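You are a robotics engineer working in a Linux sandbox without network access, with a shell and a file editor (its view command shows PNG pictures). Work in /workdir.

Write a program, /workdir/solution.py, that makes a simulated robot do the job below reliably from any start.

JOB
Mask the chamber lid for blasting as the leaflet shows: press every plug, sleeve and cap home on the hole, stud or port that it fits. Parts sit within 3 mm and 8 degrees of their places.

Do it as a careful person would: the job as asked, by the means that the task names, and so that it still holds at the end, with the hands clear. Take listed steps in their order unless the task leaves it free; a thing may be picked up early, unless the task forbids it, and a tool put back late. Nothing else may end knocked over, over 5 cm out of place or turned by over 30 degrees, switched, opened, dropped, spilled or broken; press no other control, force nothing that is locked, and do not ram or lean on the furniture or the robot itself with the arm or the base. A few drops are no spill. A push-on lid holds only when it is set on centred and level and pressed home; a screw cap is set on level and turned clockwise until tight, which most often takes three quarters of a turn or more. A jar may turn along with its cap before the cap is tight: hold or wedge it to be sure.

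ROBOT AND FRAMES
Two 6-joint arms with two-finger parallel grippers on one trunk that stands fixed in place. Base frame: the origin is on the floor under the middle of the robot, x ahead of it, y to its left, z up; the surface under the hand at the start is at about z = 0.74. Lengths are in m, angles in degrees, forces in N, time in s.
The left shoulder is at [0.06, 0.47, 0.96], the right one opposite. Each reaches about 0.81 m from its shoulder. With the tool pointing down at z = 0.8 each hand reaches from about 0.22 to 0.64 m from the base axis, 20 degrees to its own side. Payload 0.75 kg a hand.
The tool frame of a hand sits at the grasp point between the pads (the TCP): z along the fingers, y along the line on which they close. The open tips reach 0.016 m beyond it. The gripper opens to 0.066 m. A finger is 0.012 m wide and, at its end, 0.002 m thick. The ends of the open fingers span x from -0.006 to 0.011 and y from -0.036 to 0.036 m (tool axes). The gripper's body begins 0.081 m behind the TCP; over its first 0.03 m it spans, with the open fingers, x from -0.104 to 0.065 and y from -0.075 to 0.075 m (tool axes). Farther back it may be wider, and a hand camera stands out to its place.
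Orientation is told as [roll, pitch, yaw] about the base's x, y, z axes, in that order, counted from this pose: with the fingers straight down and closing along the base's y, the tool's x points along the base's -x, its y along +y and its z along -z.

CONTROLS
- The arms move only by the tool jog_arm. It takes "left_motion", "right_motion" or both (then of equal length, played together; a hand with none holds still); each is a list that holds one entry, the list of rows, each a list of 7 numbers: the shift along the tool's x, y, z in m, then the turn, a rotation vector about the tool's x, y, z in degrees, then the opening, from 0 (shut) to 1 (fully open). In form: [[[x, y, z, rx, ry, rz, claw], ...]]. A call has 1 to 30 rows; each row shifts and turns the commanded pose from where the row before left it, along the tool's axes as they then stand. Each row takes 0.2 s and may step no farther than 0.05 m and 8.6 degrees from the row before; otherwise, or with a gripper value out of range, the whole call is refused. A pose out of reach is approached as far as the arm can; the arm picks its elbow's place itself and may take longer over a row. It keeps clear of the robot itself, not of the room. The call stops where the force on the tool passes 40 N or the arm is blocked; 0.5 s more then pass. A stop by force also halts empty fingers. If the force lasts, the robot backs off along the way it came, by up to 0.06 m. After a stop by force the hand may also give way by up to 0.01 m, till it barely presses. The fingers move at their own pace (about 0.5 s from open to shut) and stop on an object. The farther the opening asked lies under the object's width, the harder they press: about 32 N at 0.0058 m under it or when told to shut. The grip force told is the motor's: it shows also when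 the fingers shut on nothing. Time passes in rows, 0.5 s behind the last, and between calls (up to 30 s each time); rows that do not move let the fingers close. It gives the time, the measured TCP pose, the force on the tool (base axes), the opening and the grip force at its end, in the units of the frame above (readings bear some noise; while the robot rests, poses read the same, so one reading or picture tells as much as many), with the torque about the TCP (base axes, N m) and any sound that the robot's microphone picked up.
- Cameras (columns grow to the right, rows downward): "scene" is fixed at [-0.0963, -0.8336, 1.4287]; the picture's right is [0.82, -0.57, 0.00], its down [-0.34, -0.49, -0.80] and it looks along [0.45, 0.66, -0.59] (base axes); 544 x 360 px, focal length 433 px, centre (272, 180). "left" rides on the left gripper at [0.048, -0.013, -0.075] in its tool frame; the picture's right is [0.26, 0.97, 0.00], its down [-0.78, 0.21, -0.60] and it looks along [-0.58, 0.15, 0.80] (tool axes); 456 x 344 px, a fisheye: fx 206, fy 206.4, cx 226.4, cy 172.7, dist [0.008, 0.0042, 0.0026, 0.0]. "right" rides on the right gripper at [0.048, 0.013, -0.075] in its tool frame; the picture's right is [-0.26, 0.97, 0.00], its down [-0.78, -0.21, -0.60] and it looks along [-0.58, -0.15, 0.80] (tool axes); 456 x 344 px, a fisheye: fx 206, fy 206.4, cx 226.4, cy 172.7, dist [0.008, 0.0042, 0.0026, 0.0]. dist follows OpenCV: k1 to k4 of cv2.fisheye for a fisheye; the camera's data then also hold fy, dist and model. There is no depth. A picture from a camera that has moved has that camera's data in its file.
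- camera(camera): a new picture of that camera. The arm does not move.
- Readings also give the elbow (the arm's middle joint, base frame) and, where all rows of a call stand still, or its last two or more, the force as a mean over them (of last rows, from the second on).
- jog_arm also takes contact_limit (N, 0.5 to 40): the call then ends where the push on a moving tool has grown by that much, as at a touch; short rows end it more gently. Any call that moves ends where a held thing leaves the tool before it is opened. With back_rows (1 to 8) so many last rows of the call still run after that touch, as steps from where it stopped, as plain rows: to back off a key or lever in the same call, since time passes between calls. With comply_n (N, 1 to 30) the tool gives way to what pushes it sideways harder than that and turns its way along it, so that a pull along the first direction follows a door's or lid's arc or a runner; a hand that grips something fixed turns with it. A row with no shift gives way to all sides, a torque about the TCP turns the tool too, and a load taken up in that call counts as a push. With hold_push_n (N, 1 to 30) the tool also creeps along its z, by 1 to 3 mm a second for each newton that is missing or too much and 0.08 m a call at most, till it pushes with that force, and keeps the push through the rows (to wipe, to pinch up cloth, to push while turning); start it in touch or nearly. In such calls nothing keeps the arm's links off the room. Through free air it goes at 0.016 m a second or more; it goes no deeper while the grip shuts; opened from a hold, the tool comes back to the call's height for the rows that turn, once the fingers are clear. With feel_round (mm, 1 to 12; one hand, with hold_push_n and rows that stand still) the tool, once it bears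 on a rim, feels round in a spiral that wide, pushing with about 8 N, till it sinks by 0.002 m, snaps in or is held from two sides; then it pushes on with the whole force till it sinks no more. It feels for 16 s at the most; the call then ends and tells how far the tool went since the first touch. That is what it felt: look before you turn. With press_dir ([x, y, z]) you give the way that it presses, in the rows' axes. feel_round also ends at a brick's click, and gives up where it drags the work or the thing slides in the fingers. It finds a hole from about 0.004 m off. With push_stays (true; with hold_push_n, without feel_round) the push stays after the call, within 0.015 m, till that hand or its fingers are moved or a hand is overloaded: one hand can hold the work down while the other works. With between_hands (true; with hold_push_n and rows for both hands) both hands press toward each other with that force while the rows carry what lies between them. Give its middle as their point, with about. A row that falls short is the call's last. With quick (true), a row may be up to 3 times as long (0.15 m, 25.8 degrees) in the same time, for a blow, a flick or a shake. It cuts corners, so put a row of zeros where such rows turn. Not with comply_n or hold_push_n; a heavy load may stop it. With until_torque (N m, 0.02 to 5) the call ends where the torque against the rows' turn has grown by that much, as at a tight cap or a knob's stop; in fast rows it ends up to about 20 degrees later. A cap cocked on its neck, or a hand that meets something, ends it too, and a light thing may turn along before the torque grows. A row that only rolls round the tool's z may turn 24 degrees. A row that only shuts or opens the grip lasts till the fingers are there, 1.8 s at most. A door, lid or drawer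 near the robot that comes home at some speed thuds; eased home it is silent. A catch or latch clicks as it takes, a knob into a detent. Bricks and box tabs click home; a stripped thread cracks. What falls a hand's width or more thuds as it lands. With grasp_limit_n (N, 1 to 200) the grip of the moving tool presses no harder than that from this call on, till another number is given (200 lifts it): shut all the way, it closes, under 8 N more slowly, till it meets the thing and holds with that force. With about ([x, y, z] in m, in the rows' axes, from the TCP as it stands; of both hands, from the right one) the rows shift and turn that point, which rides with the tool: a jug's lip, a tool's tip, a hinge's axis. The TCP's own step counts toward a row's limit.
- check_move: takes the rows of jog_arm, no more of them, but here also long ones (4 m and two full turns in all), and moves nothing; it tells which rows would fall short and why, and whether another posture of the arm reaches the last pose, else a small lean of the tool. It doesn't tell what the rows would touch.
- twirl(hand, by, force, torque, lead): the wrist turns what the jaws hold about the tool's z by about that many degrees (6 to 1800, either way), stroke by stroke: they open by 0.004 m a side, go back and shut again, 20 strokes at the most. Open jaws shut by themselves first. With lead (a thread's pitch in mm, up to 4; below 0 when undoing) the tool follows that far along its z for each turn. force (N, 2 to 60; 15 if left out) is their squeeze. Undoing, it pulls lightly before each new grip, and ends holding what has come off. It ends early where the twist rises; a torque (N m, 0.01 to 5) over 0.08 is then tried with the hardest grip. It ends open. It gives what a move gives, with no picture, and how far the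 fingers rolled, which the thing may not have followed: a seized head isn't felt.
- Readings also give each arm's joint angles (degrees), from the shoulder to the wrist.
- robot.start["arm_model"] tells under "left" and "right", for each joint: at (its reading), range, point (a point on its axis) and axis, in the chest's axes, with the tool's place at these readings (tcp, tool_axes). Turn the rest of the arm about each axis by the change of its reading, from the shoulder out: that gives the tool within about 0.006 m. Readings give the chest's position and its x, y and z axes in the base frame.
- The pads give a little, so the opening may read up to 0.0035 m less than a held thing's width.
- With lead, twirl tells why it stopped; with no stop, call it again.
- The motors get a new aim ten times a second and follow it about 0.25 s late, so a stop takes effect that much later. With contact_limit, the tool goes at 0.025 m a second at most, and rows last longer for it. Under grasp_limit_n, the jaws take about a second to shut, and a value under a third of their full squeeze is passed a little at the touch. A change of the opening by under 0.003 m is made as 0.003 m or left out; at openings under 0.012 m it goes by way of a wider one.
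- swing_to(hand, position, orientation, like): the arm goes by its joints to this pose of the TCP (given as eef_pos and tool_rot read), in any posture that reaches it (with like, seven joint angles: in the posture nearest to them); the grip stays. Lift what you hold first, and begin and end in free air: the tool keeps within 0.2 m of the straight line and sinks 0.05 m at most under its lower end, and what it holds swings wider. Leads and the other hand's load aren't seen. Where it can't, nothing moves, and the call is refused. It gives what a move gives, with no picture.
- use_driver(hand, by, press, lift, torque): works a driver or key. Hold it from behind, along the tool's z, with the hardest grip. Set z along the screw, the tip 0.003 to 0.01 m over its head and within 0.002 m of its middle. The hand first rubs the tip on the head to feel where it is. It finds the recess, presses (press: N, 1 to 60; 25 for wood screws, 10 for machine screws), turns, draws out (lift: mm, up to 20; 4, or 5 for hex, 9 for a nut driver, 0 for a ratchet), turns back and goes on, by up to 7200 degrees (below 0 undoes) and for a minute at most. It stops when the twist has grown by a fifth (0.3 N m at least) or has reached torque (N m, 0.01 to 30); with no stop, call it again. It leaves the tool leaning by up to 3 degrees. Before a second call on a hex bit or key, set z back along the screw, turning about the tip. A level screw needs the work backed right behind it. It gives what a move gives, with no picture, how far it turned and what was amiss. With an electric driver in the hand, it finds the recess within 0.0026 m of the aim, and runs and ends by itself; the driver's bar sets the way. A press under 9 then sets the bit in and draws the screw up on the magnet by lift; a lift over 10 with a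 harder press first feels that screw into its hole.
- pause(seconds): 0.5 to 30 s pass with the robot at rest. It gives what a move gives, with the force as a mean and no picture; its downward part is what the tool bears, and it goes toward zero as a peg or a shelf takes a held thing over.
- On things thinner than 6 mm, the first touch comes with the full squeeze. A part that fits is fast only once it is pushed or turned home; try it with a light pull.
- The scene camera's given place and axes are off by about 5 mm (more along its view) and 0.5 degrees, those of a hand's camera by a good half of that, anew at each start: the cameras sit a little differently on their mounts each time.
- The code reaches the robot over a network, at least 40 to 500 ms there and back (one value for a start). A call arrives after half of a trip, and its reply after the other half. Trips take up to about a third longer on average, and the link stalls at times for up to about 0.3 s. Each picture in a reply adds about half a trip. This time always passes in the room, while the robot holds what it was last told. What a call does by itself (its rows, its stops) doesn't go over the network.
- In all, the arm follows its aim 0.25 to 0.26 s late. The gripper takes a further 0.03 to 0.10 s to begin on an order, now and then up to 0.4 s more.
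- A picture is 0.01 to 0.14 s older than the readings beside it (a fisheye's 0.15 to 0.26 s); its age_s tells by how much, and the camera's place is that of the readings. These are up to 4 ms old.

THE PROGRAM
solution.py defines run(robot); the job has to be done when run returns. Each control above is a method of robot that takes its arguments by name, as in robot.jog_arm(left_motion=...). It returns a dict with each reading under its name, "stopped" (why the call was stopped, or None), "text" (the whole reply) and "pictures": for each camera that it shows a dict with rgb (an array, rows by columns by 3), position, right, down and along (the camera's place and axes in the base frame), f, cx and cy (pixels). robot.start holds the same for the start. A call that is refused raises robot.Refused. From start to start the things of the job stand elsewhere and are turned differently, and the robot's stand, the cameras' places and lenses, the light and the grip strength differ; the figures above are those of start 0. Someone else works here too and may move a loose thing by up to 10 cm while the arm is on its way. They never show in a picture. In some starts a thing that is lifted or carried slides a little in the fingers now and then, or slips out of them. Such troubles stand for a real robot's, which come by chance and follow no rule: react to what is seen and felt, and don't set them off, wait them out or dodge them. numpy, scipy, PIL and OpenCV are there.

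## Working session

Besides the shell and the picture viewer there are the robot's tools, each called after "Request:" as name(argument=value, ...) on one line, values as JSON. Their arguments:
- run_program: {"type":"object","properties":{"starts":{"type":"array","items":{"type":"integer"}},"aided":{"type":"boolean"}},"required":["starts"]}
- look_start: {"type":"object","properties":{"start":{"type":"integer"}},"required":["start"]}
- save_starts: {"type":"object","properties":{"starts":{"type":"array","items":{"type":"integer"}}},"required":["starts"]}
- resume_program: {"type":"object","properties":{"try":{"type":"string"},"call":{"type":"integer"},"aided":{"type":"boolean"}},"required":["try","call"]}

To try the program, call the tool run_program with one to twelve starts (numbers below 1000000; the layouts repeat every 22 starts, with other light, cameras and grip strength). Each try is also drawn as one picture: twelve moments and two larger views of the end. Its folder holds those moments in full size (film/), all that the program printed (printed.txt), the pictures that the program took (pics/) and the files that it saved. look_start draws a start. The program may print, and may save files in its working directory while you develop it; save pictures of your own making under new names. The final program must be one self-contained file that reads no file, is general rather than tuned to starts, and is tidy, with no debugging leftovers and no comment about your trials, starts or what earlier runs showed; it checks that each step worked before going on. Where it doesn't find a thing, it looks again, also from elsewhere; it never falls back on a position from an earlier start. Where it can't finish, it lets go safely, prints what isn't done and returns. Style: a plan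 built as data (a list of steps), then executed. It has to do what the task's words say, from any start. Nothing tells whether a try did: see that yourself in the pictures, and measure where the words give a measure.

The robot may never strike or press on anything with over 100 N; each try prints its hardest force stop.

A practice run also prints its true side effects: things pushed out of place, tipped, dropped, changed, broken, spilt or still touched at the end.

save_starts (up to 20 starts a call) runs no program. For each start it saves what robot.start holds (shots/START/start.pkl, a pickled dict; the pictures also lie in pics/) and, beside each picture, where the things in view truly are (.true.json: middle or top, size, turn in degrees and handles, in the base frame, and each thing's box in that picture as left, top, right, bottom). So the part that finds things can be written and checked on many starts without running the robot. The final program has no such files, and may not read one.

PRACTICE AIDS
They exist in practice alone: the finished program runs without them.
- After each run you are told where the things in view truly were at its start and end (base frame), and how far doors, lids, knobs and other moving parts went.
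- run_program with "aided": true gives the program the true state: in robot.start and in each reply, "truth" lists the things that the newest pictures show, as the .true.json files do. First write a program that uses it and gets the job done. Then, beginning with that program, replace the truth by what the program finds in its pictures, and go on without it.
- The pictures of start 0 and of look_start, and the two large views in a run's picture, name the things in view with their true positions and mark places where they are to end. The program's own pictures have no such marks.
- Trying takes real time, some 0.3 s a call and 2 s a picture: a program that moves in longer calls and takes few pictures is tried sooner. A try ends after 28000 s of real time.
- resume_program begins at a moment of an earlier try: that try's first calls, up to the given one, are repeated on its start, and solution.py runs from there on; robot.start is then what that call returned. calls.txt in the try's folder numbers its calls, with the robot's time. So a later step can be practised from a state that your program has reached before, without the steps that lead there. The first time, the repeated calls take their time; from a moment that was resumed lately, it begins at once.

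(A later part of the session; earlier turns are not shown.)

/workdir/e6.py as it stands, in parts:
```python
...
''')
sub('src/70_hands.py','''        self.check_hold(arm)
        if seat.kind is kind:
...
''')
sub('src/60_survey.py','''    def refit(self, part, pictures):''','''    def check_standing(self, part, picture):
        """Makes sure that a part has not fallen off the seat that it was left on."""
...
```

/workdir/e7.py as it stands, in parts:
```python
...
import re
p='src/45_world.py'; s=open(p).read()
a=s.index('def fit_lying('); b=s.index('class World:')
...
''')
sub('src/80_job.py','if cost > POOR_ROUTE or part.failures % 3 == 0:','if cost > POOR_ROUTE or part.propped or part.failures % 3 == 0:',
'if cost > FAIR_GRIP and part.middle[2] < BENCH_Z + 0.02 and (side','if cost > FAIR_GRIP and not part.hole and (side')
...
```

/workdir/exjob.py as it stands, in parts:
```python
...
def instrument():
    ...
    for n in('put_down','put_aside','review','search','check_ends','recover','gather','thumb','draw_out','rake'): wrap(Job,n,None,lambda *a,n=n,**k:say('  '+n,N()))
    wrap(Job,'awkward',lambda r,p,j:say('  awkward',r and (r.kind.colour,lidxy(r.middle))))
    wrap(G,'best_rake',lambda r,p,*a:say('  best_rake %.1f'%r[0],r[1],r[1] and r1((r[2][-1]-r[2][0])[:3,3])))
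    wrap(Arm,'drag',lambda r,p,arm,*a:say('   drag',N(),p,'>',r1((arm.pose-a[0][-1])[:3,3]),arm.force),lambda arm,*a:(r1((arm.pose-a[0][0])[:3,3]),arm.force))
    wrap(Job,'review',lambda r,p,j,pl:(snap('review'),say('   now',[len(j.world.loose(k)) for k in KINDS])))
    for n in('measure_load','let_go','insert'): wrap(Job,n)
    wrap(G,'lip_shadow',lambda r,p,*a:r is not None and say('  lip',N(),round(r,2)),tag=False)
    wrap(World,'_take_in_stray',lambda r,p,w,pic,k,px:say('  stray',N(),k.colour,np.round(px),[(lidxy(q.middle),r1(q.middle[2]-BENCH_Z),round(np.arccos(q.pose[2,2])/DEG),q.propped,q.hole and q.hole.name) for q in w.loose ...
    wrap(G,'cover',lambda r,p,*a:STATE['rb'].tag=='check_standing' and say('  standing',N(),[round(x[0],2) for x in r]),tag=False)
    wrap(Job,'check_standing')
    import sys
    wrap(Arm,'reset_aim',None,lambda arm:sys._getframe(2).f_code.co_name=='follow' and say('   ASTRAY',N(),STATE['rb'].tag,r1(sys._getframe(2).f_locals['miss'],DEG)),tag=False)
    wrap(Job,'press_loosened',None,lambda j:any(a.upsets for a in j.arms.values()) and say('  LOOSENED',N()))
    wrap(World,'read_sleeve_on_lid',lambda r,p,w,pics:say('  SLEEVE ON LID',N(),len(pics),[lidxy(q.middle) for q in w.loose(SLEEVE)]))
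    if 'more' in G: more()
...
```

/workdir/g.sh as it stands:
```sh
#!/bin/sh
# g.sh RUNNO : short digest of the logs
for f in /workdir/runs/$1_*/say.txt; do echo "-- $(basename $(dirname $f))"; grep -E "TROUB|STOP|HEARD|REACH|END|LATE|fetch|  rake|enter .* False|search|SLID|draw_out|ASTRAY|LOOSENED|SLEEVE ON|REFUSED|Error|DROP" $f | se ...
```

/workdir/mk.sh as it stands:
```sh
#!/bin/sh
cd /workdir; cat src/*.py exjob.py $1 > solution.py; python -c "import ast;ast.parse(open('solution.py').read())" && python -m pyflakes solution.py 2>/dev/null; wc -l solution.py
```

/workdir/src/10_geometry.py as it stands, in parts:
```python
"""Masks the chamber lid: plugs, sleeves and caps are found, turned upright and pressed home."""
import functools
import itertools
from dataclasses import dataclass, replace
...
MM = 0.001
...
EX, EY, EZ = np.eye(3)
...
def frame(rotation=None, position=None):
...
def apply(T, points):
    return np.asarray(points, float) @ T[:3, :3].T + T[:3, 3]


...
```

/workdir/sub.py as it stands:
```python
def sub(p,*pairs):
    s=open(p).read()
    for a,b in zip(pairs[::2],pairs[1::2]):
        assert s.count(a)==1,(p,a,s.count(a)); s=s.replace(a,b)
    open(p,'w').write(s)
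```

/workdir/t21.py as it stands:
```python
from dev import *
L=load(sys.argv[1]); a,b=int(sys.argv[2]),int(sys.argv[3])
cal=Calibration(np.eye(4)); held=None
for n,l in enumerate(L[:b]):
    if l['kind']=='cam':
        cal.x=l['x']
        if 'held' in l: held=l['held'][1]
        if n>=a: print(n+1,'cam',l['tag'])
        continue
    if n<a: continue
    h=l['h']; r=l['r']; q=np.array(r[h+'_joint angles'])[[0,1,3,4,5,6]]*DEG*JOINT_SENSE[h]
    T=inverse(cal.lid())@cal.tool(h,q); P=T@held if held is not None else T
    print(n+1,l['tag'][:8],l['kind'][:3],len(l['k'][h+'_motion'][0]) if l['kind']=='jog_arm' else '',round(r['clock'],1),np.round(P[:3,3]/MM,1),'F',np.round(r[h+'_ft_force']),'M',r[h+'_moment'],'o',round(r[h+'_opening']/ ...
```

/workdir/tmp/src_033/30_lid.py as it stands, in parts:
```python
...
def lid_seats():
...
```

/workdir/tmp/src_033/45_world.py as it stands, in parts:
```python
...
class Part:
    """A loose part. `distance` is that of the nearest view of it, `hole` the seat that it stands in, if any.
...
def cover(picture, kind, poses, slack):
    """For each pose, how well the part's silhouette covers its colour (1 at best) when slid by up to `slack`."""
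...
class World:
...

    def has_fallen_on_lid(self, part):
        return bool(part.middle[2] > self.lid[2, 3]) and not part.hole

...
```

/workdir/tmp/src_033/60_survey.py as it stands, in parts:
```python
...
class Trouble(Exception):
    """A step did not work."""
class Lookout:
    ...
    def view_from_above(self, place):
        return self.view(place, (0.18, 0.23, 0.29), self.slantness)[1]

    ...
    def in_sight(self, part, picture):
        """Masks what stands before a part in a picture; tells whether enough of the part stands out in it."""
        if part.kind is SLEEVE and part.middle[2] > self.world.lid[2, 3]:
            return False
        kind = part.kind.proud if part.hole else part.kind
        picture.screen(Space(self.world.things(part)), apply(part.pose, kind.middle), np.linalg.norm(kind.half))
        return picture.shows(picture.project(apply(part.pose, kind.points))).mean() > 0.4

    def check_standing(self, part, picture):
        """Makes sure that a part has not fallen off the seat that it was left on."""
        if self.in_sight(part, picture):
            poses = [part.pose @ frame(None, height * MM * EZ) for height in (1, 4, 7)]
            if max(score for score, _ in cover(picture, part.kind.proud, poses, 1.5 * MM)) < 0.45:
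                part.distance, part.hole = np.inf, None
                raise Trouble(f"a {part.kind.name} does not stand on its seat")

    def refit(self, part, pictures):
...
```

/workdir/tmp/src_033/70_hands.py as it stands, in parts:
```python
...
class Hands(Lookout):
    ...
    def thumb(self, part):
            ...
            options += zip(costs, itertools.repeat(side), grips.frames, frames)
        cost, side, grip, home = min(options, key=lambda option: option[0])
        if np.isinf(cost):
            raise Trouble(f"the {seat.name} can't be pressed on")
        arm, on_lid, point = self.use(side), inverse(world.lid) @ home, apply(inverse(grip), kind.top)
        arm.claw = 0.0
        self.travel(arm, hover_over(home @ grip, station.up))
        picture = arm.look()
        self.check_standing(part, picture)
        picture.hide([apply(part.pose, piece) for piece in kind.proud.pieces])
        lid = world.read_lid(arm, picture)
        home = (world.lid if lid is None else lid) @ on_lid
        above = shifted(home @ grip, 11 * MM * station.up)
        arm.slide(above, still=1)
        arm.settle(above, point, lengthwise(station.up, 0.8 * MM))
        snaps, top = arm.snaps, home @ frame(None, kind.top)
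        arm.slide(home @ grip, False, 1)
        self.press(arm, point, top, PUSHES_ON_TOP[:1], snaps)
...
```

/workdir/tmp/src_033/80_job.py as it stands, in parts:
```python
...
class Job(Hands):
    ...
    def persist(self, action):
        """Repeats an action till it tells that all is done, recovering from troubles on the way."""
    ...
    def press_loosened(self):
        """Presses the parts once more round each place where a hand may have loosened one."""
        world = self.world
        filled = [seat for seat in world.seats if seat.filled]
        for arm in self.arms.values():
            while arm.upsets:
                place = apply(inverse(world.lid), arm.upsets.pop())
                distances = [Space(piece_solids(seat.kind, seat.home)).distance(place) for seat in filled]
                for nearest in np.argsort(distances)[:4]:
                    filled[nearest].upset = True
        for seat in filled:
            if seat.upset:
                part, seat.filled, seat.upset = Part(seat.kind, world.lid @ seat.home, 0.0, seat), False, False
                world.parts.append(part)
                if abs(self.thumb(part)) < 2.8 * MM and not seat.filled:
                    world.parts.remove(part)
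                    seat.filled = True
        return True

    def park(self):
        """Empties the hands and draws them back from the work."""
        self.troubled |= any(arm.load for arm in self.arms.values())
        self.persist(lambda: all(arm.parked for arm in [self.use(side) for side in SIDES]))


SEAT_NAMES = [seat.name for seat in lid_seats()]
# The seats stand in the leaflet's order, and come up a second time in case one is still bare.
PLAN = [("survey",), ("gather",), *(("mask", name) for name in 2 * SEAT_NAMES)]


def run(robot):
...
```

Request:
run_program(starts=[277,278,279,280,281,282,283,284,285,286,288,298])

```text
start 277: the program ran to its end; ended at 1410 s after 685 calls; force stops 0; side effects: none; picture: runs/033_start277/film.png
truly, at the start (base frame, m): small masking plug middle [0.363, 0.265, 0.747], turned 151.0 degrees; small masking plug middle [0.291, 0.032, 0.747], turned -160.0 degrees; small masking plug middle [0.567, 0.306, 0.747], turned 122.0 degrees; large masking plug middle [0.464, -0.133, 0.749], turned -45.0 degrees; large masking plug middle [0.405, -0.153, 0.749], turned -1.0 degrees; large masking plug middle [0.307, -0.085, 0.749], turned -10.0 degrees; stud sleeve middle [0.248, 0.091, 0.747], turned 147.0 degrees; stud sleeve middle [0.324, 0.456, 0.747], turned -119.0 degrees; slot plug middle [0.383, -0.198, 0.749], turned 1.0 degrees; wide port cap middle [0.258, 0.152, 0.747], turned 150.0 degrees; wide port cap middle [0.236, -0.023, 0.747], turned -116.0 degrees; narrow port cap middle [0.478, 0.294, 0.747], turned -53.0 degrees; narrow port cap middle [0.423, -0.264, 0.747], turned -106.0 degrees; leaflet middle [0.61, -0.206, 0.873], turned -90.0 degrees
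truly, at the end (base frame, m): small masking plug middle [0.34, 0.164, 0.78], turned -141.0 degrees; small masking plug middle [0.449, -0.044, 0.78], turned -78.0 degrees; small masking plug middle [0.449, 0.165, 0.78], turned 79.0 degrees; small masking plug middle [0.341, -0.044, 0.78], turned 79.0 degrees; large masking plug middle [0.347, 0.008, 0.78], turned -171.0 degrees; large masking plug middle [0.347, 0.06, 0.78], turned -73.0 degrees; large masking plug middle [0.348, 0.111, 0.781], turned -102.0 degrees; stud sleeve middle [0.387, 0.004, 0.789], turned -168.0 degrees; stud sleeve middle [0.387, 0.116, 0.789], turned -176.0 degrees; slot plug middle [0.387, 0.06, 0.792], turned 90.0 degrees; wide port cap middle [0.433, 0.096, 0.806], turned -82.0 degrees; wide port cap middle [0.433, 0.024, 0.806], turned 0.0 degrees; narrow port cap middle [0.401, 0.171, 0.811], turned 13.0 degrees; narrow port cap middle [0.401, -0.051, 0.811], turned -111.0 degrees; pole rod middle [0.425, 0.787, 0.782], turned -90.0 degrees
The lid is masked.

start 278: the program ran to its end; ended at 1510 s after 690 calls; force stops 0; side effects: none; picture: runs/033_start278/film.png
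truly, at the start (base frame, m): small masking plug middle [0.535, 0.287, 0.747], turned 132.0 degrees; small masking plug middle [0.496, 0.356, 0.747], turned 71.0 degrees; small masking plug middle [0.272, 0.107, 0.747], turned 155.0 degrees; small masking plug middle [0.417, 0.427, 0.747], turned 110.0 degrees; large masking plug middle [0.423, -0.268, 0.749], turned -120.0 degrees; large masking plug middle [0.506, -0.405, 0.749], turned -110.0 degrees; large masking plug middle [0.345, -0.132, 0.749], turned -119.0 degrees; stud sleeve middle [0.479, 0.206, 0.747], turned 103.0 degrees; stud sleeve middle [0.274, 0.296, 0.747], turned -97.0 degrees; slot plug middle [0.27, -0.325, 0.749], turned 63.0 degrees; wide port cap middle [0.319, 0.039, 0.747], turned -40.0 degrees; wide port cap middle [0.55, 0.025, 0.747], turned -131.0 degrees; narrow port cap middle [0.609, 0.121, 0.747], turned 65.0 degrees; narrow port cap middle [0.286, -0.077, 0.747], turned -52.0 degrees; leaflet middle [0.664, -0.251, 0.873], turned -88.0 degrees
truly, at the end (base frame, m): small masking plug middle [0.499, 0.114, 0.78], turned 73.0 degrees; small masking plug middle [0.499, -0.094, 0.78], turned 144.0 degrees; small masking plug middle [0.391, -0.094, 0.78], turned 162.0 degrees; small masking plug middle [0.391, 0.114, 0.78], turned -105.0 degrees; large masking plug middle [0.397, 0.062, 0.78], turned -89.0 degrees; large masking plug middle [0.397, 0.01, 0.78], turned -167.0 degrees; large masking plug middle [0.397, -0.042, 0.78], turned 177.0 degrees; stud sleeve middle [0.437, -0.046, 0.789], turned 175.0 degrees; stud sleeve middle [0.437, 0.066, 0.789], turned -169.0 degrees; slot plug middle [0.437, 0.01, 0.792], turned 90.0 degrees; wide port cap middle [0.483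, 0.046, 0.806], turned -4.0 degrees; wide port cap middle [0.483, -0.026, 0.806], turned 141.0 degrees; narrow port cap middle [0.451, -0.101, 0.811], turned -93.0 degrees; pole rod middle [0.475, 0.737, 0.782], turned -90.0 degrees
The lid is masked.

start 279: the program ran to its end; ended at 1610 s after 773 calls; force stops 0; side effects: none; picture: runs/033_start279/film.png
truly, at the start (base frame, m): small masking plug middle [0.286, 0.459, 0.747], turned 55.0 degrees; small masking plug middle [0.578, 0.389, 0.747], turned 151.0 degrees; small masking plug middle [0.47, 0.198, 0.747], turned -38.0 degrees; small masking plug middle [0.291, 0.046, 0.747], turned 105.0 degrees; large masking plug middle [0.59, 0.042, 0.749], turned 4.0 degrees; large masking plug middle [0.314, -0.142, 0.749], turned -57.0 degrees; large masking plug middle [0.287, -0.071, 0.749], turned -161.0 degrees; stud sleeve middle [0.256, 0.348, 0.747], turned -105.0 degrees; stud sleeve middle [0.286, 0.26, 0.747], turned 151.0 degrees; slot plug middle [0.307, -0.338, 0.75], turned 80.0 degrees; wide port cap middle [0.417, 0.281, 0.747], turned 163.0 degrees; wide port cap middle [0.421, -0.407, 0.747], turned 100.0 degrees; narrow port cap middle [0.667, 0.196, 0.747], turned -27.0 degrees; narrow port cap middle [0.472, -0.207, 0.747], turned -121.0 degrees
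truly, at the end (base frame, m): small masking plug middle [0.499, 0.114, 0.781], turned 79.0 degrees; small masking plug middle [0.391, 0.115, 0.78], turned -138.0 degrees; small masking plug middle [0.391, -0.094, 0.78], turned 135.0 degrees; small masking plug middle [0.499, -0.095, 0.781], turned 121.0 degrees; large masking plug middle [0.397, -0.042, 0.78], turned 168.0 degrees; large masking plug middle [0.397, 0.01, 0.78], turned -170.0 degrees; large masking plug middle [0.397, 0.062, 0.781], turned 154.0 degrees; stud sleeve middle [0.437, -0.046, 0.789], turned 167.0 degrees; stud sleeve middle [0.437, 0.066, 0.789], turned -97.0 degrees; slot plug middle [0.437, 0.01, 0.792], turned 90.0 degrees; wide port cap middle [0.483, 0.046, 0.806], turned -100.0 degrees; wide port cap middle [0.483, -0.026, 0.806], turned 31.0 degrees; narrow port cap middle [0.451, -0.101, 0.811], turned 128.0 degrees; narrow port cap middle [0.451, 0.121, 0.811], turned -7.0 degrees; leaflet middle [0.648, -0.283, 0.873], turned -90.0 degrees
The lid is masked.

start 280: the program ran to its end; ended at 1434 s after 694 calls; force stops 1, the hardest at 40 N; side effects: none; picture: runs/033_start280/film.png
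truly, at the start (base frame, m): small masking plug middle [0.354, 0.177, 0.747], turned -31.0 degrees; small masking plug middle [0.536, -0.039, 0.747], turned -150.0 degrees; small masking plug middle [0.373, -0.119, 0.747], turned 171.0 degrees; small masking plug middle [0.292, -0.098, 0.747], turned 158.0 degrees; large masking plug middle [0.308, -0.507, 0.749], turned -151.0 degrees; large masking plug middle [0.452, -0.675, 0.749], turned -112.0 degrees; large masking plug middle [0.364, -0.403, 0.749], turned 95.0 degrees; stud sleeve middle [0.621, -0.287, 0.747], turned -66.0 degrees; stud sleeve middle [0.329, -0.014, 0.747], turned -123.0 degrees; slot plug middle [0.326, -0.317, 0.749], turned 63.0 degrees; wide port cap middle [0.36, -0.242, 0.747], turned 57.0 degrees; wide port cap middle [0.468, -0.54, 0.747], turned -166.0 degrees; narrow port cap middle [0.632, -0.205, 0.747], turned -102.0 degrees; narrow port cap middle [0.55, -0.428, 0.747], turned 141.0 degrees; leaflet middle [0.703, -0.542, 0.873], turned -91.0 degrees
truly, at the end (base frame, m): small masking plug middle [0.549, -0.344, 0.78], turned -77.0 degrees; small masking plug middle [0.441, -0.136, 0.78], turned 157.0 degrees; small masking plug middle [0.549, -0.136, 0.78], turned 105.0 degrees; small masking plug middle [0.441, -0.344, 0.78], turned -31.0 degrees; large masking plug middle [0.447, -0.292, 0.78], turned 160.0 degrees; large masking plug middle [0.447, -0.188, 0.78], turned 161.0 degrees; large masking plug middle [0.447, -0.239, 0.781], turned -4.0 degrees; stud sleeve middle [0.487, -0.184, 0.789], turned -178.0 degrees; stud sleeve middle [0.487, -0.296, 0.789], turned 99.0 degrees; slot plug middle [0.487, -0.24, 0.792], turned 90.0 degrees; wide port cap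 middle [0.533, -0.204, 0.806], turned 75.0 degrees; wide port cap middle [0.533, -0.276, 0.806], turned 89.0 degrees; narrow port cap middle [0.501, -0.351, 0.811], turned 121.0 degrees; narrow port cap middle [0.501, -0.129, 0.811], turned -133.0 degrees; pole rod middle [0.525, 0.487, 0.782], turned -90.0 degrees; pole rod middle [0.525, 0.539, 0.782], turned -90.0 degrees
The lid is masked.

start 281: the program ran to its end; ended at 1406 s after 712 calls; force stops 0; side effects: none; picture: runs/033_start281/film.png
truly, at the start (base frame, m): small masking plug middle [0.425, 0.285, 0.747], turned 112.0 degrees; small masking plug middle [0.368, 0.303, 0.747], turned 97.0 degrees; small masking plug middle [0.341, 0.036, 0.747], turned 121.0 degrees; small masking plug middle [0.308, 0.215, 0.747], turned 132.0 degrees; large masking plug middle [0.281, -0.213, 0.749], turned -23.0 degrees; large masking plug middle [0.509, -0.355, 0.749], turned -11.0 degrees; large masking plug middle [0.402, -0.383, 0.749], turned 22.0 degrees; stud sleeve middle [0.558, 0.202, 0.747], turned 110.0 degrees; stud sleeve middle [0.298, -0.129, 0.747], turned -174.0 degrees; slot plug middle [0.309, -0.035, 0.749], turned -37.0 degrees; wide port cap middle [0.505, 0.117, 0.747], turned -5.0 degrees; wide port cap middle [0.289, -0.477, 0.747], turned 120.0 degrees; narrow port cap middle [0.401, 0.136, 0.747], turned 70.0 degrees; narrow port cap middle [0.436, -0.295, 0.747], turned -92.0 degrees; leaflet middle [0.66, -0.334, 0.873], turned -90.0 degrees
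truly, at the end (base frame, m): small masking plug middle [0.391, 0.014, 0.78], turned -168.0 degrees; small masking plug middle [0.499, 0.014, 0.78], turned 105.0 degrees; small masking plug middle [0.391, -0.194, 0.78], turned -11.0 degrees; large masking plug middle [0.397, -0.09, 0.78], turned 156.0 degrees; large masking plug middle [0.396, -0.142, 0.78], turned 158.0 degrees; large masking plug middle [0.397, -0.038, 0.78], turned 157.0 degrees; stud sleeve middle [0.437, -0.146, 0.789], turned -176.0 degrees; stud sleeve middle [0.437, -0.034, 0.789], turned -170.0 degrees; slot plug middle [0.437, -0.09, 0.792], turned 90.0 degrees; wide port cap middle [0.483, -0.054, 0.806], turned -107.0 degrees; wide port cap middle [0.483, -0.126, 0.806], turned -58.0 degrees; narrow port cap middle [0.451, 0.021, 0.811], turned 162.0 degrees; narrow port cap middle [0.451, -0.201, 0.811], turned -110.0 degrees; pole rod middle [0.475, 0.637, 0.782], turned -90.0 degrees; pole rod middle [0.475, 0.689, 0.782], turned -90.0 degrees; pole rod middle [0.475, 0.741, 0.782], turned -90.0 degrees
The lid is masked.

start 282: the program ran to its end; ended at 1992 s after 798 calls; force stops 0; side effects: none; picture: runs/033_start282/film.png
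truly, at the start (base frame, m): small masking plug middle [0.637, 0.189, 0.747], turned -39.0 degrees; small masking plug middle [0.33, 0.253, 0.747], turned -177.0 degrees; small masking plug middle [0.611, 0.112, 0.747], turned 33.0 degrees; small masking plug middle [0.531, 0.194, 0.747], turned 107.0 degrees; large masking plug middle [0.314, -0.112, 0.749], turned -55.0 degrees; large masking plug middle [0.509, -0.226, 0.749], turned 119.0 degrees; large masking plug middle [0.493, -0.339, 0.749], turned -96.0 degrees; stud sleeve middle [0.522, 0.338, 0.747], turned 4.0 degrees; stud sleeve middle [0.378, 0.112, 0.747], turned 76.0 degrees; slot plug middle [0.529, -0.25, 0.749], turned -53.0 degrees; wide port cap middle [0.338, -0.024, 0.747], turned -162.0 degrees; wide port cap middle [0.491, -0.461, 0.747], turned -9.0 degrees; narrow port cap middle [0.468, 0.315, 0.747], turned -163.0 degrees; narrow port cap middle [0.634, -0.035, 0.747], turned -121.0 degrees
truly, at the end (base frame, m): small masking plug middle [0.441, -0.144, 0.78], turned -60.0 degrees; small masking plug middle [0.549, 0.064, 0.78], turned 112.0 degrees; small masking plug middle [0.441, 0.064, 0.78], turned 66.0 degrees; small masking plug middle [0.549, -0.143, 0.78], turned 121.0 degrees; large masking plug middle [0.447, 0.012, 0.78], turned -161.0 degrees; large masking plug middle [0.447, -0.092, 0.78], turned 123.0 degrees; large masking plug middle [0.447, -0.04, 0.781], turned 180.0 degrees; stud sleeve middle [0.487, 0.016, 0.789], turned 161.0 degrees; stud sleeve middle [0.487, -0.096, 0.789], turned 156.0 degrees; slot plug middle [0.487, -0.04, 0.792], turned 90.0 degrees; wide port cap middle [0.533, -0.004, 0.806], turned 140.0 degrees; wide port cap middle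 [0.533, -0.076, 0.806], turned -156.0 degrees; narrow port cap middle [0.501, 0.071, 0.811], turned 53.0 degrees; narrow port cap middle [0.501, -0.151, 0.811], turned -173.0 degrees; pole rod middle [0.525, 0.687, 0.782], turned -90.0 degrees; pole rod middle [0.525, 0.739, 0.782], turned -90.0 degrees
The lid is masked.

start 283: the program ran to its end; ended at 1712 s after 731 calls; force stops 0; side effects: none; picture: runs/033_start283/film.png
truly, at the start (base frame, m): small masking plug middle [0.597, 0.174, 0.747], turned 103.0 degrees; small masking plug middle [0.357, 0.336, 0.747], turned 77.0 degrees; small masking plug middle [0.431, 0.173, 0.747], turned -173.0 degrees; small masking plug middle [0.309, 0.243, 0.747], turned 154.0 degrees; large masking plug middle [0.383, -0.024, 0.749], turned 90.0 degrees; large masking plug middle [0.593, 0.023, 0.749], turned 140.0 degrees; large masking plug middle [0.347, -0.175, 0.749], turned 93.0 degrees; stud sleeve middle [0.529, 0.252, 0.747], turned 10.0 degrees; stud sleeve middle [0.369, 0.059, 0.747], turned -35.0 degrees; slot plug middle [0.314, -0.096, 0.749], turned 89.0 degrees; wide port cap middle [0.731, 0.218, 0.747], turned 60.0 degrees; wide port cap middle [0.346, 0.129, 0.747], turned -69.0 degrees; narrow port cap middle [0.459, 0.403, 0.747], turned -118.0 degrees; narrow port cap middle [0.479, -0.333, 0.747], turned -8.0 degrees; leaflet middle [0.694, -0.277, 0.873], turned -89.0 degrees
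truly, at the end (base frame, m): small masking plug middle [0.549, 0.114, 0.781], turned 100.0 degrees; small masking plug middle [0.442, -0.094, 0.781], turned 168.0 degrees; small masking plug middle [0.441, 0.114, 0.78], turned -146.0 degrees; small masking plug middle [0.548, -0.094, 0.781], turned 121.0 degrees; large masking plug middle [0.447, 0.062, 0.78], turned 176.0 degrees; large masking plug middle [0.447, -0.043, 0.781], turned -170.0 degrees; large masking plug middle [0.447, 0.01, 0.78], turned -144.0 degrees; stud sleeve middle [0.487, 0.066, 0.789], turned -176.0 degrees; stud sleeve middle [0.487, -0.046, 0.789], turned 91.0 degrees; slot plug middle [0.487, 0.01, 0.792], turned 90.0 degrees; wide port cap middle [0.533, -0.026, 0.806], turned 12.0 degrees; wide port cap middle [0.533, 0.046, 0.806], turned -12.0 degrees; narrow port cap middle [0.501, 0.121, 0.811], turned -110.0 degrees; narrow port cap middle [0.501, -0.101, 0.811], turned -150.0 degrees; pole rod middle [0.525, 0.737, 0.782], turned -90.0 degrees
The lid is masked.

start 284: the program ran to its end; ended at 1584 s after 719 calls; force stops 0; side effects: none; picture: runs/033_start284/film.png
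truly, at the start (base frame, m): small masking plug middle [0.503, 0.39, 0.747], turned -66.0 degrees; small masking plug middle [0.389, 0.381, 0.747], turned 112.0 degrees; small masking plug middle [0.428, 0.05, 0.747], turned 174.0 degrees; small masking plug middle [0.444, 0.007, 0.747], turned 13.0 degrees; large masking plug middle [0.367, -0.37, 0.749], turned -125.0 degrees; large masking plug middle [0.346, -0.21, 0.749], turned -112.0 degrees; large masking plug middle [0.577, -0.449, 0.749], turned -104.0 degrees; stud sleeve middle [0.638, 0.406, 0.747], turned -115.0 degrees; stud sleeve middle [0.517, 0.258, 0.747], turned 96.0 degrees; slot plug middle [0.361, -0.11, 0.749], turned 153.0 degrees; wide port cap middle [0.638, 0.224, 0.747], turned 147.0 degrees; wide port cap middle [0.507, -0.334, 0.747], turned 178.0 degrees; narrow port cap middle [0.529, 0.319, 0.747], turned -98.0 degrees; narrow port cap middle [0.378, -0.266, 0.747], turned -17.0 degrees
truly, at the end (base frame, m): small masking plug middle [0.599, 0.113, 0.78], turned 106.0 degrees; small masking plug middle [0.491, 0.114, 0.781], turned -141.0 degrees; small masking plug middle [0.599, -0.094, 0.78], turned -87.0 degrees; small masking plug middle [0.491, -0.095, 0.78], turned -169.0 degrees; large masking plug middle [0.497, 0.01, 0.78], turned -147.0 degrees; large masking plug middle [0.497, 0.062, 0.78], turned -147.0 degrees; large masking plug middle [0.497, -0.042, 0.78], turned -171.0 degrees; stud sleeve middle [0.537, -0.046, 0.789], turned 176.0 degrees; stud sleeve middle [0.537, 0.066, 0.789], turned -172.0 degrees; slot plug middle [0.537, 0.01, 0.792], turned 90.0 degrees; wide port cap middle [0.583, -0.026, 0.806], turned -92.0 degrees; wide port cap middle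 [0.583, 0.046, 0.806], turned 134.0 degrees; narrow port cap middle [0.551, 0.121, 0.811], turned -118.0 degrees; narrow port cap middle [0.551, -0.101, 0.811], turned -170.0 degrees
The lid is masked.

start 285: the program ran to its end; ended at 1616 s after 706 calls; force stops 0; side effects: none; picture: runs/033_start285/film.png
truly, at the start (base frame, m): small masking plug middle [0.531, 0.076, 0.747], turned -41.0 degrees; small masking plug middle [0.401, 0.022, 0.747], turned -142.0 degrees; small masking plug middle [0.551, 0.16, 0.747], turned 106.0 degrees; small masking plug middle [0.47, 0.157, 0.747], turned 30.0 degrees; large masking plug middle [0.325, -0.128, 0.749], turned 58.0 degrees; large masking plug middle [0.411, -0.393, 0.749], turned -129.0 degrees; large masking plug middle [0.458, -0.48, 0.749], turned 128.0 degrees; stud sleeve middle [0.268, 0.201, 0.747], turned 24.0 degrees; slot plug middle [0.286, -0.51, 0.749], turned -16.0 degrees; wide port cap middle [0.476, 0.304, 0.747], turned -102.0 degrees; wide port cap middle [0.4, -0.334, 0.747], turned -176.0 degrees; narrow port cap middle [0.283, 0.13, 0.747], turned -155.0 degrees; narrow port cap middle [0.29, -0.231, 0.747], turned -110.0 degrees; leaflet middle [0.668, -0.393, 0.873], turned -90.0 degrees
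truly, at the end (base frame, m): small masking plug middle [0.391, -0.244, 0.78], turned 121.0 degrees; small masking plug middle [0.499, -0.244, 0.78], turned 84.0 degrees; small masking plug middle [0.391, -0.035, 0.781], turned 43.0 degrees; small masking plug middle [0.5, -0.036, 0.781], turned 90.0 degrees; large masking plug middle [0.397, -0.192, 0.78], turned 136.0 degrees; large masking plug middle [0.396, -0.088, 0.781], turned 179.0 degrees; large masking plug middle [0.397, -0.14, 0.78], turned 132.0 degrees; stud sleeve middle [0.437, -0.196, 0.789], turned -168.0 degrees; stud sleeve middle [0.437, -0.084, 0.789], turned 169.0 degrees; slot plug middle [0.437, -0.14, 0.792], turned 90.0 degrees; wide port cap middle [0.483, -0.176, 0.806], turned -91.0 degrees; wide port cap middle [0.483, -0.104, 0.806], turned -96.0 degrees; narrow port cap middle [0.451, -0.029, 0.811], turned 34.0 degrees; narrow port cap middle [0.451, -0.251, 0.811], turned -170.0 degrees; filament middle [0.39, 0.549, 0.756], turned -90.0 degrees; pole rod middle [0.475, 0.587, 0.782], turned -90.0 degrees
The lid is masked.

start 286: the program ran to its end; ended at 1765 s after 774 calls; force stops 0; side effects: none; picture: runs/033_start286/film.png
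truly, at the start (base frame, m): small masking plug middle [0.26, 0.234, 0.747], turned -28.0 degrees; small masking plug middle [0.468, 0.143, 0.747], turned 161.0 degrees; large masking plug middle [0.269, -0.126, 0.749], turned 148.0 degrees; large masking plug middle [0.348, -0.503, 0.749], turned -94.0 degrees; large masking plug middle [0.487, -0.315, 0.749], turned 50.0 degrees; stud sleeve middle [0.552, -0.138, 0.747], turned 26.0 degrees; stud sleeve middle [0.329, 0.235, 0.747], turned -11.0 degrees; slot plug middle [0.299, -0.388, 0.749], turned 166.0 degrees; wide port cap middle [0.612, -0.038, 0.747], turned -178.0 degrees; wide port cap middle [0.309, -0.231, 0.747], turned 69.0 degrees; narrow port cap middle [0.317, 0.355, 0.747], turned 40.0 degrees; narrow port cap middle [0.428, -0.403, 0.747], turned -36.0 degrees
truly, at the end (base frame, m): small masking plug middle [0.5, -0.036, 0.781], turned 99.0 degrees; small masking plug middle [0.391, -0.036, 0.78], turned 89.0 degrees; small masking plug middle [0.391, -0.244, 0.78], turned 115.0 degrees; small masking plug middle [0.499, -0.244, 0.78], turned -11.0 degrees; large masking plug middle [0.397, -0.14, 0.78], turned 128.0 degrees; large masking plug middle [0.397, -0.088, 0.78], turned -170.0 degrees; large masking plug middle [0.397, -0.192, 0.78], turned 139.0 degrees; stud sleeve middle [0.437, -0.084, 0.789], turned 148.0 degrees; stud sleeve middle [0.437, -0.196, 0.789], turned 144.0 degrees; slot plug middle [0.437, -0.14, 0.792], turned 90.0 degrees; wide port cap middle [0.483, -0.176, 0.806], turned 149.0 degrees; wide port cap middle [0.483, -0.104, 0.806], turned -178.0 degrees; narrow port cap middle [0.451, -0.029, 0.811], turned -168.0 degrees; narrow port cap middle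 [0.451, -0.251, 0.811], turned -61.0 degrees; leaflet middle [0.64, -0.417, 0.873], turned -91.0 degrees
The lid is masked.

start 288: the program ran to its end; ended at 1476 s after 726 calls; force stops 0; side effects: none; picture: runs/033_start288/film.png
truly, at the start (base frame, m): small masking plug middle [0.339, 0.427, 0.747], turned -124.0 degrees; small masking plug middle [0.332, -0.024, 0.747], turned 137.0 degrees; small masking plug middle [0.365, 0.376, 0.747], turned 120.0 degrees; large masking plug middle [0.483, -0.239, 0.749], turned 172.0 degrees; large masking plug middle [0.262, -0.064, 0.749], turned 155.0 degrees; large masking plug middle [0.534, -0.215, 0.749], turned 139.0 degrees; stud sleeve middle [0.302, 0.06, 0.747], turned 153.0 degrees; stud sleeve middle [0.6, 0.16, 0.747], turned 174.0 degrees; slot plug middle [0.346, -0.128, 0.749], turned 102.0 degrees; wide port cap middle [0.451, 0.298, 0.747], turned 179.0 degrees; wide port cap middle [0.278, -0.129, 0.747], turned -171.0 degrees; narrow port cap middle [0.519, 0.386, 0.747], turned 85.0 degrees; narrow port cap middle [0.271, -0.344, 0.747], turned 9.0 degrees
truly, at the end (base frame, m): small masking plug middle [0.498, -0.144, 0.781], turned 136.0 degrees; small masking plug middle [0.391, -0.144, 0.78], turned -81.0 degrees; small masking plug middle [0.499, 0.065, 0.78], turned 79.0 degrees; small masking plug middle [0.391, 0.064, 0.78], turned -163.0 degrees; large masking plug middle [0.397, -0.04, 0.78], turned 178.0 degrees; large masking plug middle [0.396, 0.012, 0.781], turned 170.0 degrees; large masking plug middle [0.397, -0.092, 0.78], turned 167.0 degrees; stud sleeve middle [0.437, 0.016, 0.789], turned -172.0 degrees; stud sleeve middle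 [0.437, -0.096, 0.789], turned 156.0 degrees; slot plug middle [0.437, -0.04, 0.792], turned 90.0 degrees; wide port cap middle [0.483, -0.004, 0.806], turned 76.0 degrees; wide port cap middle [0.483, -0.076, 0.806], turned 89.0 degrees; narrow port cap middle [0.451, 0.071, 0.811], turned 62.0 degrees; narrow port cap middle [0.451, -0.151, 0.811], turned 9.0 degrees; pole rod middle [0.475, 0.687, 0.782], turned -90.0 degrees; pole rod middle [0.475, 0.739, 0.782], turned -90.0 degrees
The lid is masked.

start 298: the program ran to its end; ended at 1444 s after 662 calls; force stops 0; side effects: none; picture: runs/033_start298/film.png
truly, at the start (base frame, m): small masking plug middle [0.587, 0.184, 0.747], turned -22.0 degrees; small masking plug middle [0.397, 0.033, 0.747], turned -56.0 degrees; small masking plug middle [0.26, 0.247, 0.747], turned 136.0 degrees; small masking plug middle [0.615, -0.139, 0.747], turned -120.0 degrees; large masking plug middle [0.346, -0.205, 0.749], turned -123.0 degrees; large masking plug middle [0.287, -0.441, 0.749], turned 22.0 degrees; large masking plug middle [0.477, -0.51, 0.749], turned 13.0 degrees; stud sleeve middle [0.268, -0.055, 0.747], turned 117.0 degrees; stud sleeve middle [0.561, -0.151, 0.747], turned -114.0 degrees; slot plug middle [0.434, -0.341, 0.749], turned 170.0 degrees; wide port cap middle [0.282, -0.128, 0.747], turned -42.0 degrees; wide port cap middle [0.294, -0.286, 0.747], turned -153.0 degrees; narrow port cap middle [0.274, 0.085, 0.747], turned 114.0 degrees; narrow port cap middle [0.482, -0.449, 0.747], turned -132.0 degrees; leaflet middle [0.664, -0.425, 0.873], turned -90.0 degrees
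truly, at the end (base frame, m): small masking plug middle [0.391, -0.036, 0.78], turned 70.0 degrees; small masking plug middle [0.499, -0.244, 0.78], turned 140.0 degrees; small masking plug middle [0.499, -0.036, 0.78], turned 88.0 degrees; small masking plug middle [0.391, -0.244, 0.78], turned -61.0 degrees; large masking plug middle [0.396, -0.088, 0.781], turned -178.0 degrees; large masking plug middle [0.397, -0.14, 0.78], turned 140.0 degrees; large masking plug middle [0.397, -0.192, 0.78], turned 136.0 degrees; stud sleeve middle [0.437, -0.084, 0.789], turned -174.0 degrees; stud sleeve middle [0.437, -0.196, 0.789], turned 138.0 degrees; slot plug middle [0.437, -0.14, 0.792], turned 90.0 degrees; wide port cap middle [0.483, -0.176, 0.806], turned 143.0 degrees; wide port cap middle [0.483, -0.104, 0.806], turned 91.0 degrees; narrow port cap middle [0.451, -0.029, 0.811], turned 43.0 degrees; narrow port cap middle [0.451, -0.251, 0.811], turned -162.0 degrees; pole rod middle [0.475, 0.587, 0.782], turned -90.0 degrees; pole rod middle [0.475, 0.639, 0.782], turned -90.0 degrees
The lid is masked.
```

```bash
cd /workdir && ./g.sh 033 900
```

```text
-- 033_start277
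 ASTRAY 408 line_up [-0.5, 0.5, 0.2, 0.1, -1.0, -0.2];END 685 t 1409.9 cpu 62 MB 303 unfilled [];

-- 033_start278
 fetch 58 red [105.6, 13.1]; rake 62;END 690 t 1510.2 cpu 95 MB 485 unfilled [];

-- 033_start279
 fetch 354 blue [144.9, 31.6]; ! 424 take a sleeve is not as it was seen; search 424; enter 454 False [-1.5, -0.9, 26.9] tilt 1 F [1, -4, -3]; enter 472 False [-0.3, -0.1, 27.3] tilt 1 F [2, -4, -2]; fetch 714 yellow [222.4, 186.5];END 773 t 1609.4 cpu 83 MB 721 unfilled [];

-- 033_start280
 REACH 114 take right hand out of reach, approached as far as the arm can: row 17 (row 17: the arm would meet the robot's body; short by 0.004 m and 1.0 deg; ! 115 take the hand did not get there; REACH 165 take right hand out of reach, approached as far as the arm can: row 8 (row 8: the arm would meet the robot's body; short by 0.004 m and 1.0 degre; ! 166 take the hand did not get there; fetch 209 green [-200.7, 140.9]; ! 211 fetch a small plug is not as it was seen; STOPPED 259 press; fetch 635 yellow [136.6, 32.8];END 694 t 1433.5 cpu 87 MB 414 unfilled [];

-- 033_start281
 lined 247 SLID; enter 535 False [0.3, -0.2, 16.5] tilt 1 F [1, 2, -3]; fetch 611 red [-156.6, -387.8]; ! 632 take a wide cap is not as it was seen;END 712 t 1405.8 cpu 76 MB 486 unfilled [];

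-- 033_start282
 fetch 63 yellow [140.4, 5.7]; rake 65; ! 73 rake a narrow cap did not budge; fetch 73 yellow [138.6, 4.3]; rake 75; fetch 181 green [115.6, 150.8]; fetch 247 green [142.0, 229.2]; fetch 584 red [-3.1, -417.8]; fetch 695 yellow [134.3, -20.4]; ! 720 take a narrow cap lies the other way up; fetch 720 yellow [-184.6, -84.4];END 798 t 1991.5 cpu 135 MB 729 unfilled [];

-- 033_start283
 fetch 60 blue [99.2, 12.2]; rake 64; fetch 73 blue [95.3, 38.2]; rake 75; fetch 371 blue [101.0, 71.9]; STOPPED 386 put_down; ! 387 put_down the hand did not get there; ! 691 take a narrow cap is not as it was seen;END 731 t 1712.2 cpu 140 MB 416 unfilled [];

-- 033_start284
 fetch 547 red [91.9, 216.4]; ! 551 take a wide cap has moved; fetch 551 red [93.7, 214.0]; fetch 572 red [-169.1, -10.5];END 719 t 1583.7 cpu 77 MB 426 unfilled [];

-- 033_start285
 fetch 451 white [134.3, 38.7];END 706 t 1615.9 cpu 81 MB 410 unfilled [];

-- 033_start286
 fetch 201 green [94.0, 53.2]; enter 496 False [-1.6, 1.8, 29.3] tilt 2 F [0, 2, -3]; enter 517 False [-0.7, -1.1, 29.2] tilt 1 F [-1, 2, -3]; fetch 539 orange [-143.6, -249.8]; fetch 639 red [166.8, 101.5];END 774 t 1764.6 cpu 106 MB 355 unfilled [];

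-- 033_start288
 lined 133 SLID; lined 140 SLID; fetch 462 white [156.9, 198.7];END 726 t 1476.0 cpu 80 MB 738 unfilled [];

-- 033_start298
 ! 97 take a small plug is not as it was seen; REACH 473 put_down right hand out of reach, approached as far as the arm can: row 2 (row 2: the arm would meet the robot's body; short by 0.009 m and 0.0 degre;END 662 t 1444.3 cpu 68 MB 311 unfilled [];
```

View /workdir/runs/033_start278/film.png

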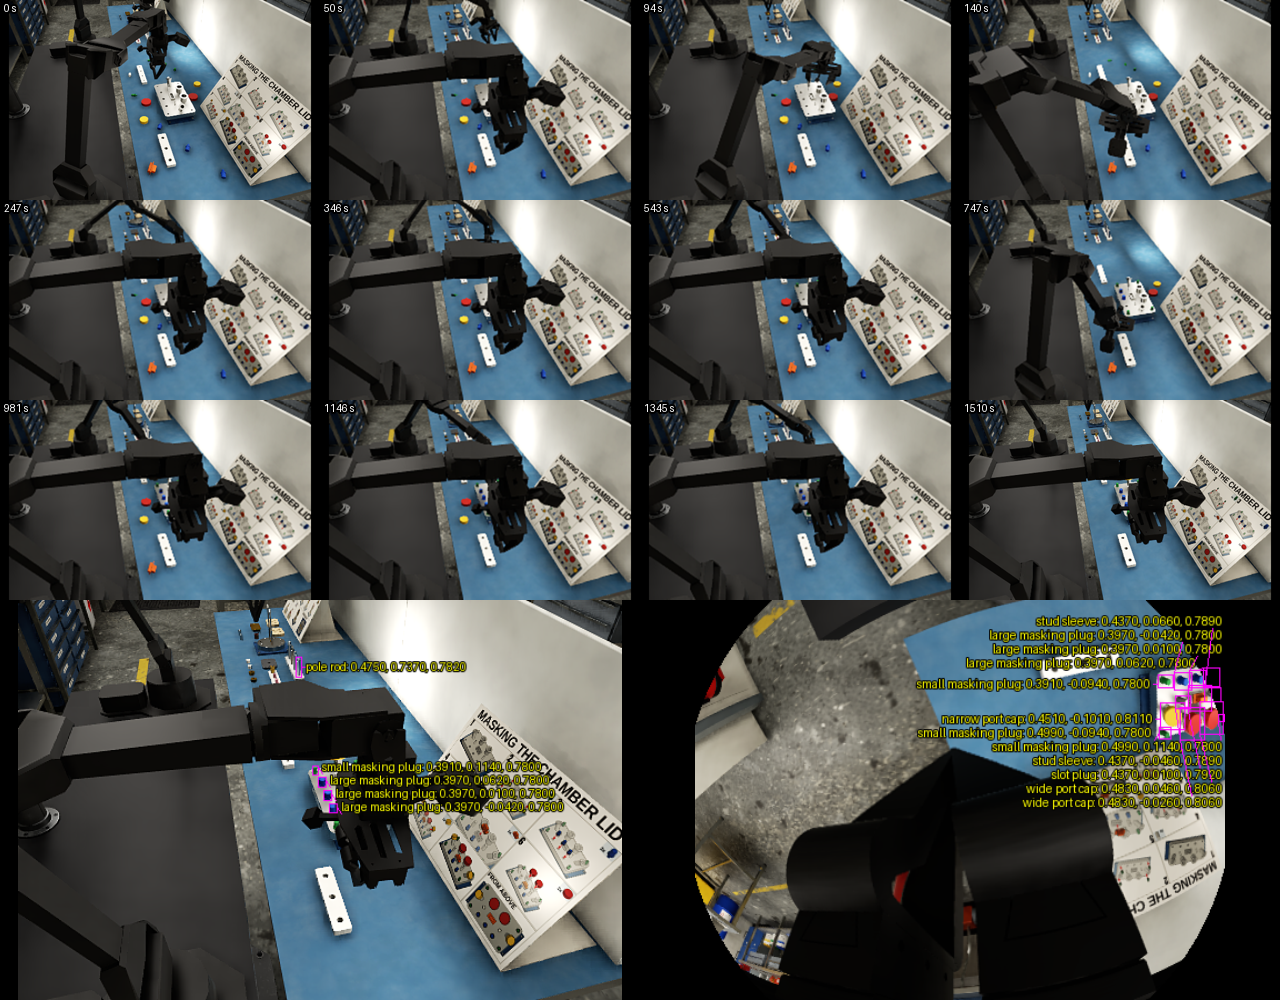

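```bash
cd /workdir && grep -B8 -A12 "STOPPED" runs/033_start283/say.txt | cut -c1-170; echo; grep -B8 -A4 "STOPPED" runs/033_start280/say.txt | cut -c1-170; python t21.py runs/033_start283 380 390 | cut -c1-200; grep -B14 -A3 "enter .* False" runs/033_start279/say.txt | cut -c1-120
```

```text
 fetch 371 blue [101.0, 71.9]
  refit 373 0.9 [-0.8, 2.5, 0.6] 0
  rough 2.1 left lean 21 slope -18 open 28
  refit 376 0.86 [-0.2, 0.0, 1.2] -1
  refit 378 0.83 [-0.0, -0.0, 0.0] 0
  took 385 14.4
  put_aside 385
  put_down 385
   STOPPED 386 put_down stopped in row 20 (left hand): the held thing left the tool; the commanded pose is now the measured one
  !! TROUBLE 387 put_down the hand did not get there
  recover 387
  review 387
   now [0, 1, 2, 1, 2, 2]
 route 389 [-168.3, -11.1] 4.7 ['r b60 l35 w26>seat'] 0s
  refit 392 0.7 [1.3, 0.5, 0.0] -1
  refit 395 0.74 [-0.9, 1.0, 1.3] 1
  took 401 14.4
  held 402 1.00 tip [0.2, -1.5, 1.2] turn [1.2, 4.1, 2.1]
  held 405 0.85 tip [-1.0, 1.0, -2.4] turn [-0.8, -5.9, -1.7]
  held 407 0.93 tip [0.1, 0.3, 0.0] turn [-0.3, -0.0, -0.6]
  lined 409 [0.2, 0.0, 11.9] tilt 0 F [-1, -3, -3] lean 61 lid [0.1, 0.3, 0.3]

  press 240 NO SNAP [-1.0, 0.3, 4.7] tilt 1 F [1, 0, 16]
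  thumb 244
  standing 246 [0.89, 0.9, 0.87]
    bear 255 10 0.0 [0.3, -0.3, -0.1] [0, 0, 10]
  press 255 NO SNAP top [1.7, -3.6, 5.1] F [0, 0, 11]
    bear 256 16 0.0 [0.6, 0.4, -0.2] [0, 0, 17]
    bear 257 21 0.0 [0.0, 0.4, -0.1] [1, 0, 17]
    bear 258 25 0.0 [-0.3, -1.3, -0.5] [0, -1, 21]
   STOPPED 259 press stopped in row 3 (right hand): the force on the tool passed its limit at 40 N (the readings are from after the stop); the commanded pose is now the m
    bear 260 28 0.0 [-1.9, -1.2, -3.0] [0, 0, 0]
  press 260 SNAP top [-0.5, -2.6, 1.2] F [0, 0, 0]
== middle front hole 263 t 559.3
 route 263 [-130.0, -163.7] 4.1 ['r b-60 l35 w26>seat'] 0s
381 take jog 3 964.1 [ 86.9  71.4 -22. ] F [ 5. -4. -0.] M [0.07, 0.04, -0.01] o 28.8 0.1 [] 
382 take jog 5 965.9 [ 84.9  72.7 -27.4] F [10. -7. -2.] M [0.11, 0.05, -0.04] o 28.8 0.0 [] 
383 take jog 3 967.3 [ 83.2  73.7 -27. ] F [-7.  6.  1.] M [-0.06, -0.02, -0.07] o 28.8 0.0 [] 
384 take jog 3 968.9 [ 83.6  73.9 -27.5] F [-2.  1.  0.] M [-0.01, -0.07, 0.02] o 14.4 31.0 [] 
385 take jog 9 971.5 [83.2 76.9  9.1] F [10. -6. -2.] M [0.05, 0.05, -0.01] o 14.4 31.1 [] 
386 put_down jog 20 975.9 [-183.7    0.4    8.1] F [ 1. -0.  1.] M [0.07, 0.02, -0.05] o 0.0 24.5 [] stopped in row 20 (left hand): the held thing left the tool; the commanded pose is now the measured
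387 put_down swi  976.9 [-184.     0.6    8.1] F [-0.  0.  0.] M [-0.03, 0.05, -0.03] o 0.0 24.3 [] 
388 review jog 15 980.9 [-177.2   14.7   43. ] F [-4.  5.  0.] M [0.02, -0.02, -0.05] o 65.6 0.1 [] 
389 cam review
390 take jog 20 987.3 [-197.3  448.   275.1] F [-0. -0. -3.] M [0.03, -0.07, -0.03] o 65.6 0.0 [] 
  check_ends 426
  refit 428 1.0 [3.1, -2.3, -0.2] 0
  bore 428 0.4
 route 428 [-165.5, 177.7] 4.6 ['l b-60 l29 w24>seat'] 0s
  refit 430 0.97 [-1.2, 1.6, -0.1] -1
  refit 432 0.93 [0.1, 0.1, -0.1] 0
  took 439 12.9
  held 440 0.84 tip [0.1, 0.5, 1.0] turn [0.0, -0.3, -0.0]
  lined 447 [-0.3, -0.4, 24.0] tilt 0 F [0, -2, -2] lean 59 lid [-0.1, -0.1, 0.1]
    bear 449 6 0.0 [1.1, -1.7, 21.2] tilt 0 F [0, 1, 7]
    bear 450 5 1.5 [-1.5, 0.1, 21.3] tilt 0 F [-1, 0, 5]
    bear 451 6 2.5 [-1.9, -1.1, 21.4] tilt 0 F [-2, 2, 6]
    bear 452 11 1.2 [-1.8, -1.1, 21.5] tilt 1 F [0, 0, 12]
    bear 453 6 3.5 [-1.6, -1.7, 21.4] tilt 1 F [-1, -1, 6]
  enter 454 False [-1.5, -0.9, 26.9] tilt 1 F [1, -4, -3]
  held 457 0.83 tip [-0.3, -0.2, 0.2] turn [0.0, -1.9, -0.0]
  lined 465 [0.6, 0.2, 24.4] tilt 0 F [-1, -1, 0] lean 58 lid [-0.2, -0.0, -0.0]
    bear 467 6 0.0 [1.5, -0.9, 21.6] tilt 1 F [-2, -2, 7]
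    bear 468 5 1.5 [0.1, 0.7, 21.7] tilt 1 F [1, 0, 5]
    bear 469 6 2.5 [-0.7, -0.0, 21.7] tilt 0 F [-1, 3, 7]
    bear 470 11 1.2 [-0.5, -0.0, 21.7] tilt 1 F [0, -1, 12]
    bear 471 6 3.5 [-0.6, 0.6, 21.7] tilt 1 F [0, 2, 6]
  enter 472 False [-0.3, -0.1, 27.3] tilt 1 F [2, -4, -2]
  held 475 0.96 tip [1.0, -0.3, -2.9] turn [0.0, 2.3, -0.0]
  lined 486 [0.9, -0.5, 24.8] tilt 0 F [0, -1, -1] lean 60 lid [-0.0, -0.1, 0.2]
  enter 488 True [0.8, -0.1, 1.5] tilt 0 F [0, 5, 3]
```

```bash
cd /workdir && python - <<'E'
from sub import sub
sub('src/60_survey.py',
'''    def check_standing(self, part, picture):
        """Makes sure that a part has not fallen off the seat that it was left on."""
        if self.in_sight(part, picture):
            poses = [part.pose @ frame(None, height * MM * EZ) for height in (1, 4, 7)]
            if max(score for score, _ in cover(picture, part.kind.proud, poses, 1.5 * MM)) < 0.45:
                part.distance, part.hole = np.inf, None
                raise Trouble(f"a {part.kind.name} does not stand on its seat")
''','''    def is_off_seat(self, part, picture):
        """Whether a picture shows that a part is no longer on the seat that it was left on."""
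        poses = [part.pose @ frame(None, height * MM * EZ) for height in (1, 4, 7)]
        return (self.in_sight(part, picture)
                and max(score for score, _ in cover(picture, part.kind.proud, poses, 1.5 * MM)) < 0.45)
''')
sub('src/70_hands.py',
'''        self.check_standing(part, picture)
''','''        if self.is_off_seat(part, picture):
            part.distance, part.hole = np.inf, None
            raise Trouble(f"a {kind.name} does not stand on its seat")
''')
sub('src/45_world.py',
'''    def has_fallen_on_lid(''','''    def part_on(self, seat):
        return Part(seat.kind, self.lid @ seat.home, 0.0, seat)

    def has_fallen_on_lid(''')
sub('src/80_job.py',
"Part(seat.kind, world.lid @ seat.home, 0.0, seat), False, False","world.part_on(seat), False, False",
'''    def park(self):
''','''    def inspect(self):
        """Looks over each half of the lid, and presses any part once more that does not show on its seat."""
        world = self.world
        for sense in (1, -1):
            picture = self.view_from_above(apply(world.lid, [0, sense * 0.06, 0.02]))
            for seat in world.seats:
                if picture and seat.filled and sense * seat.home[1, 3] >= 0:
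                    seat.upset |= self.is_off_seat(world.part_on(seat), copy.deepcopy(picture))
        self.persist(self.press_loosened)

    def park(self):
''',
'''SEAT_NAMES = [seat.name for seat in lid_seats()]
# The seats stand in the leaflet's order, and come up a second time in case one is still bare.
PLAN = [("survey",), ("gather",), *(("mask", name) for name in 2 * SEAT_NAMES)]
''','''# The seats stand in the leaflet's order, and come up a second time in case one is still bare.
MASKING = [("mask", seat.name) for seat in lid_seats()]
PLAN = [("survey",), ("gather",), *MASKING, ("inspect",), *MASKING]
''')
sub('src/10_geometry.py','import functools\n','import copy\nimport functools\n')
s=open('exjob.py').read().replace('check_standing','is_off_seat'); open('exjob.py','w').write(s)
E
sed -n '/def persist/,/def awkward/p' src/80_job.py; ./mk.sh
```

```text
    def persist(self, action):
        """Repeats an action till it tells that all is done, recovering from troubles on the way."""
        self.setbacks = 0
        for _ in range(TRIES_PER_STEP):
            try:
                if self.troubled:
                    self.recover()
                self.troubled = False
                if action():
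                    return
            except MISHAPS:
                self.troubled = True
                self.setbacks += 1

    def awkward(self):
2581 solution.py
```

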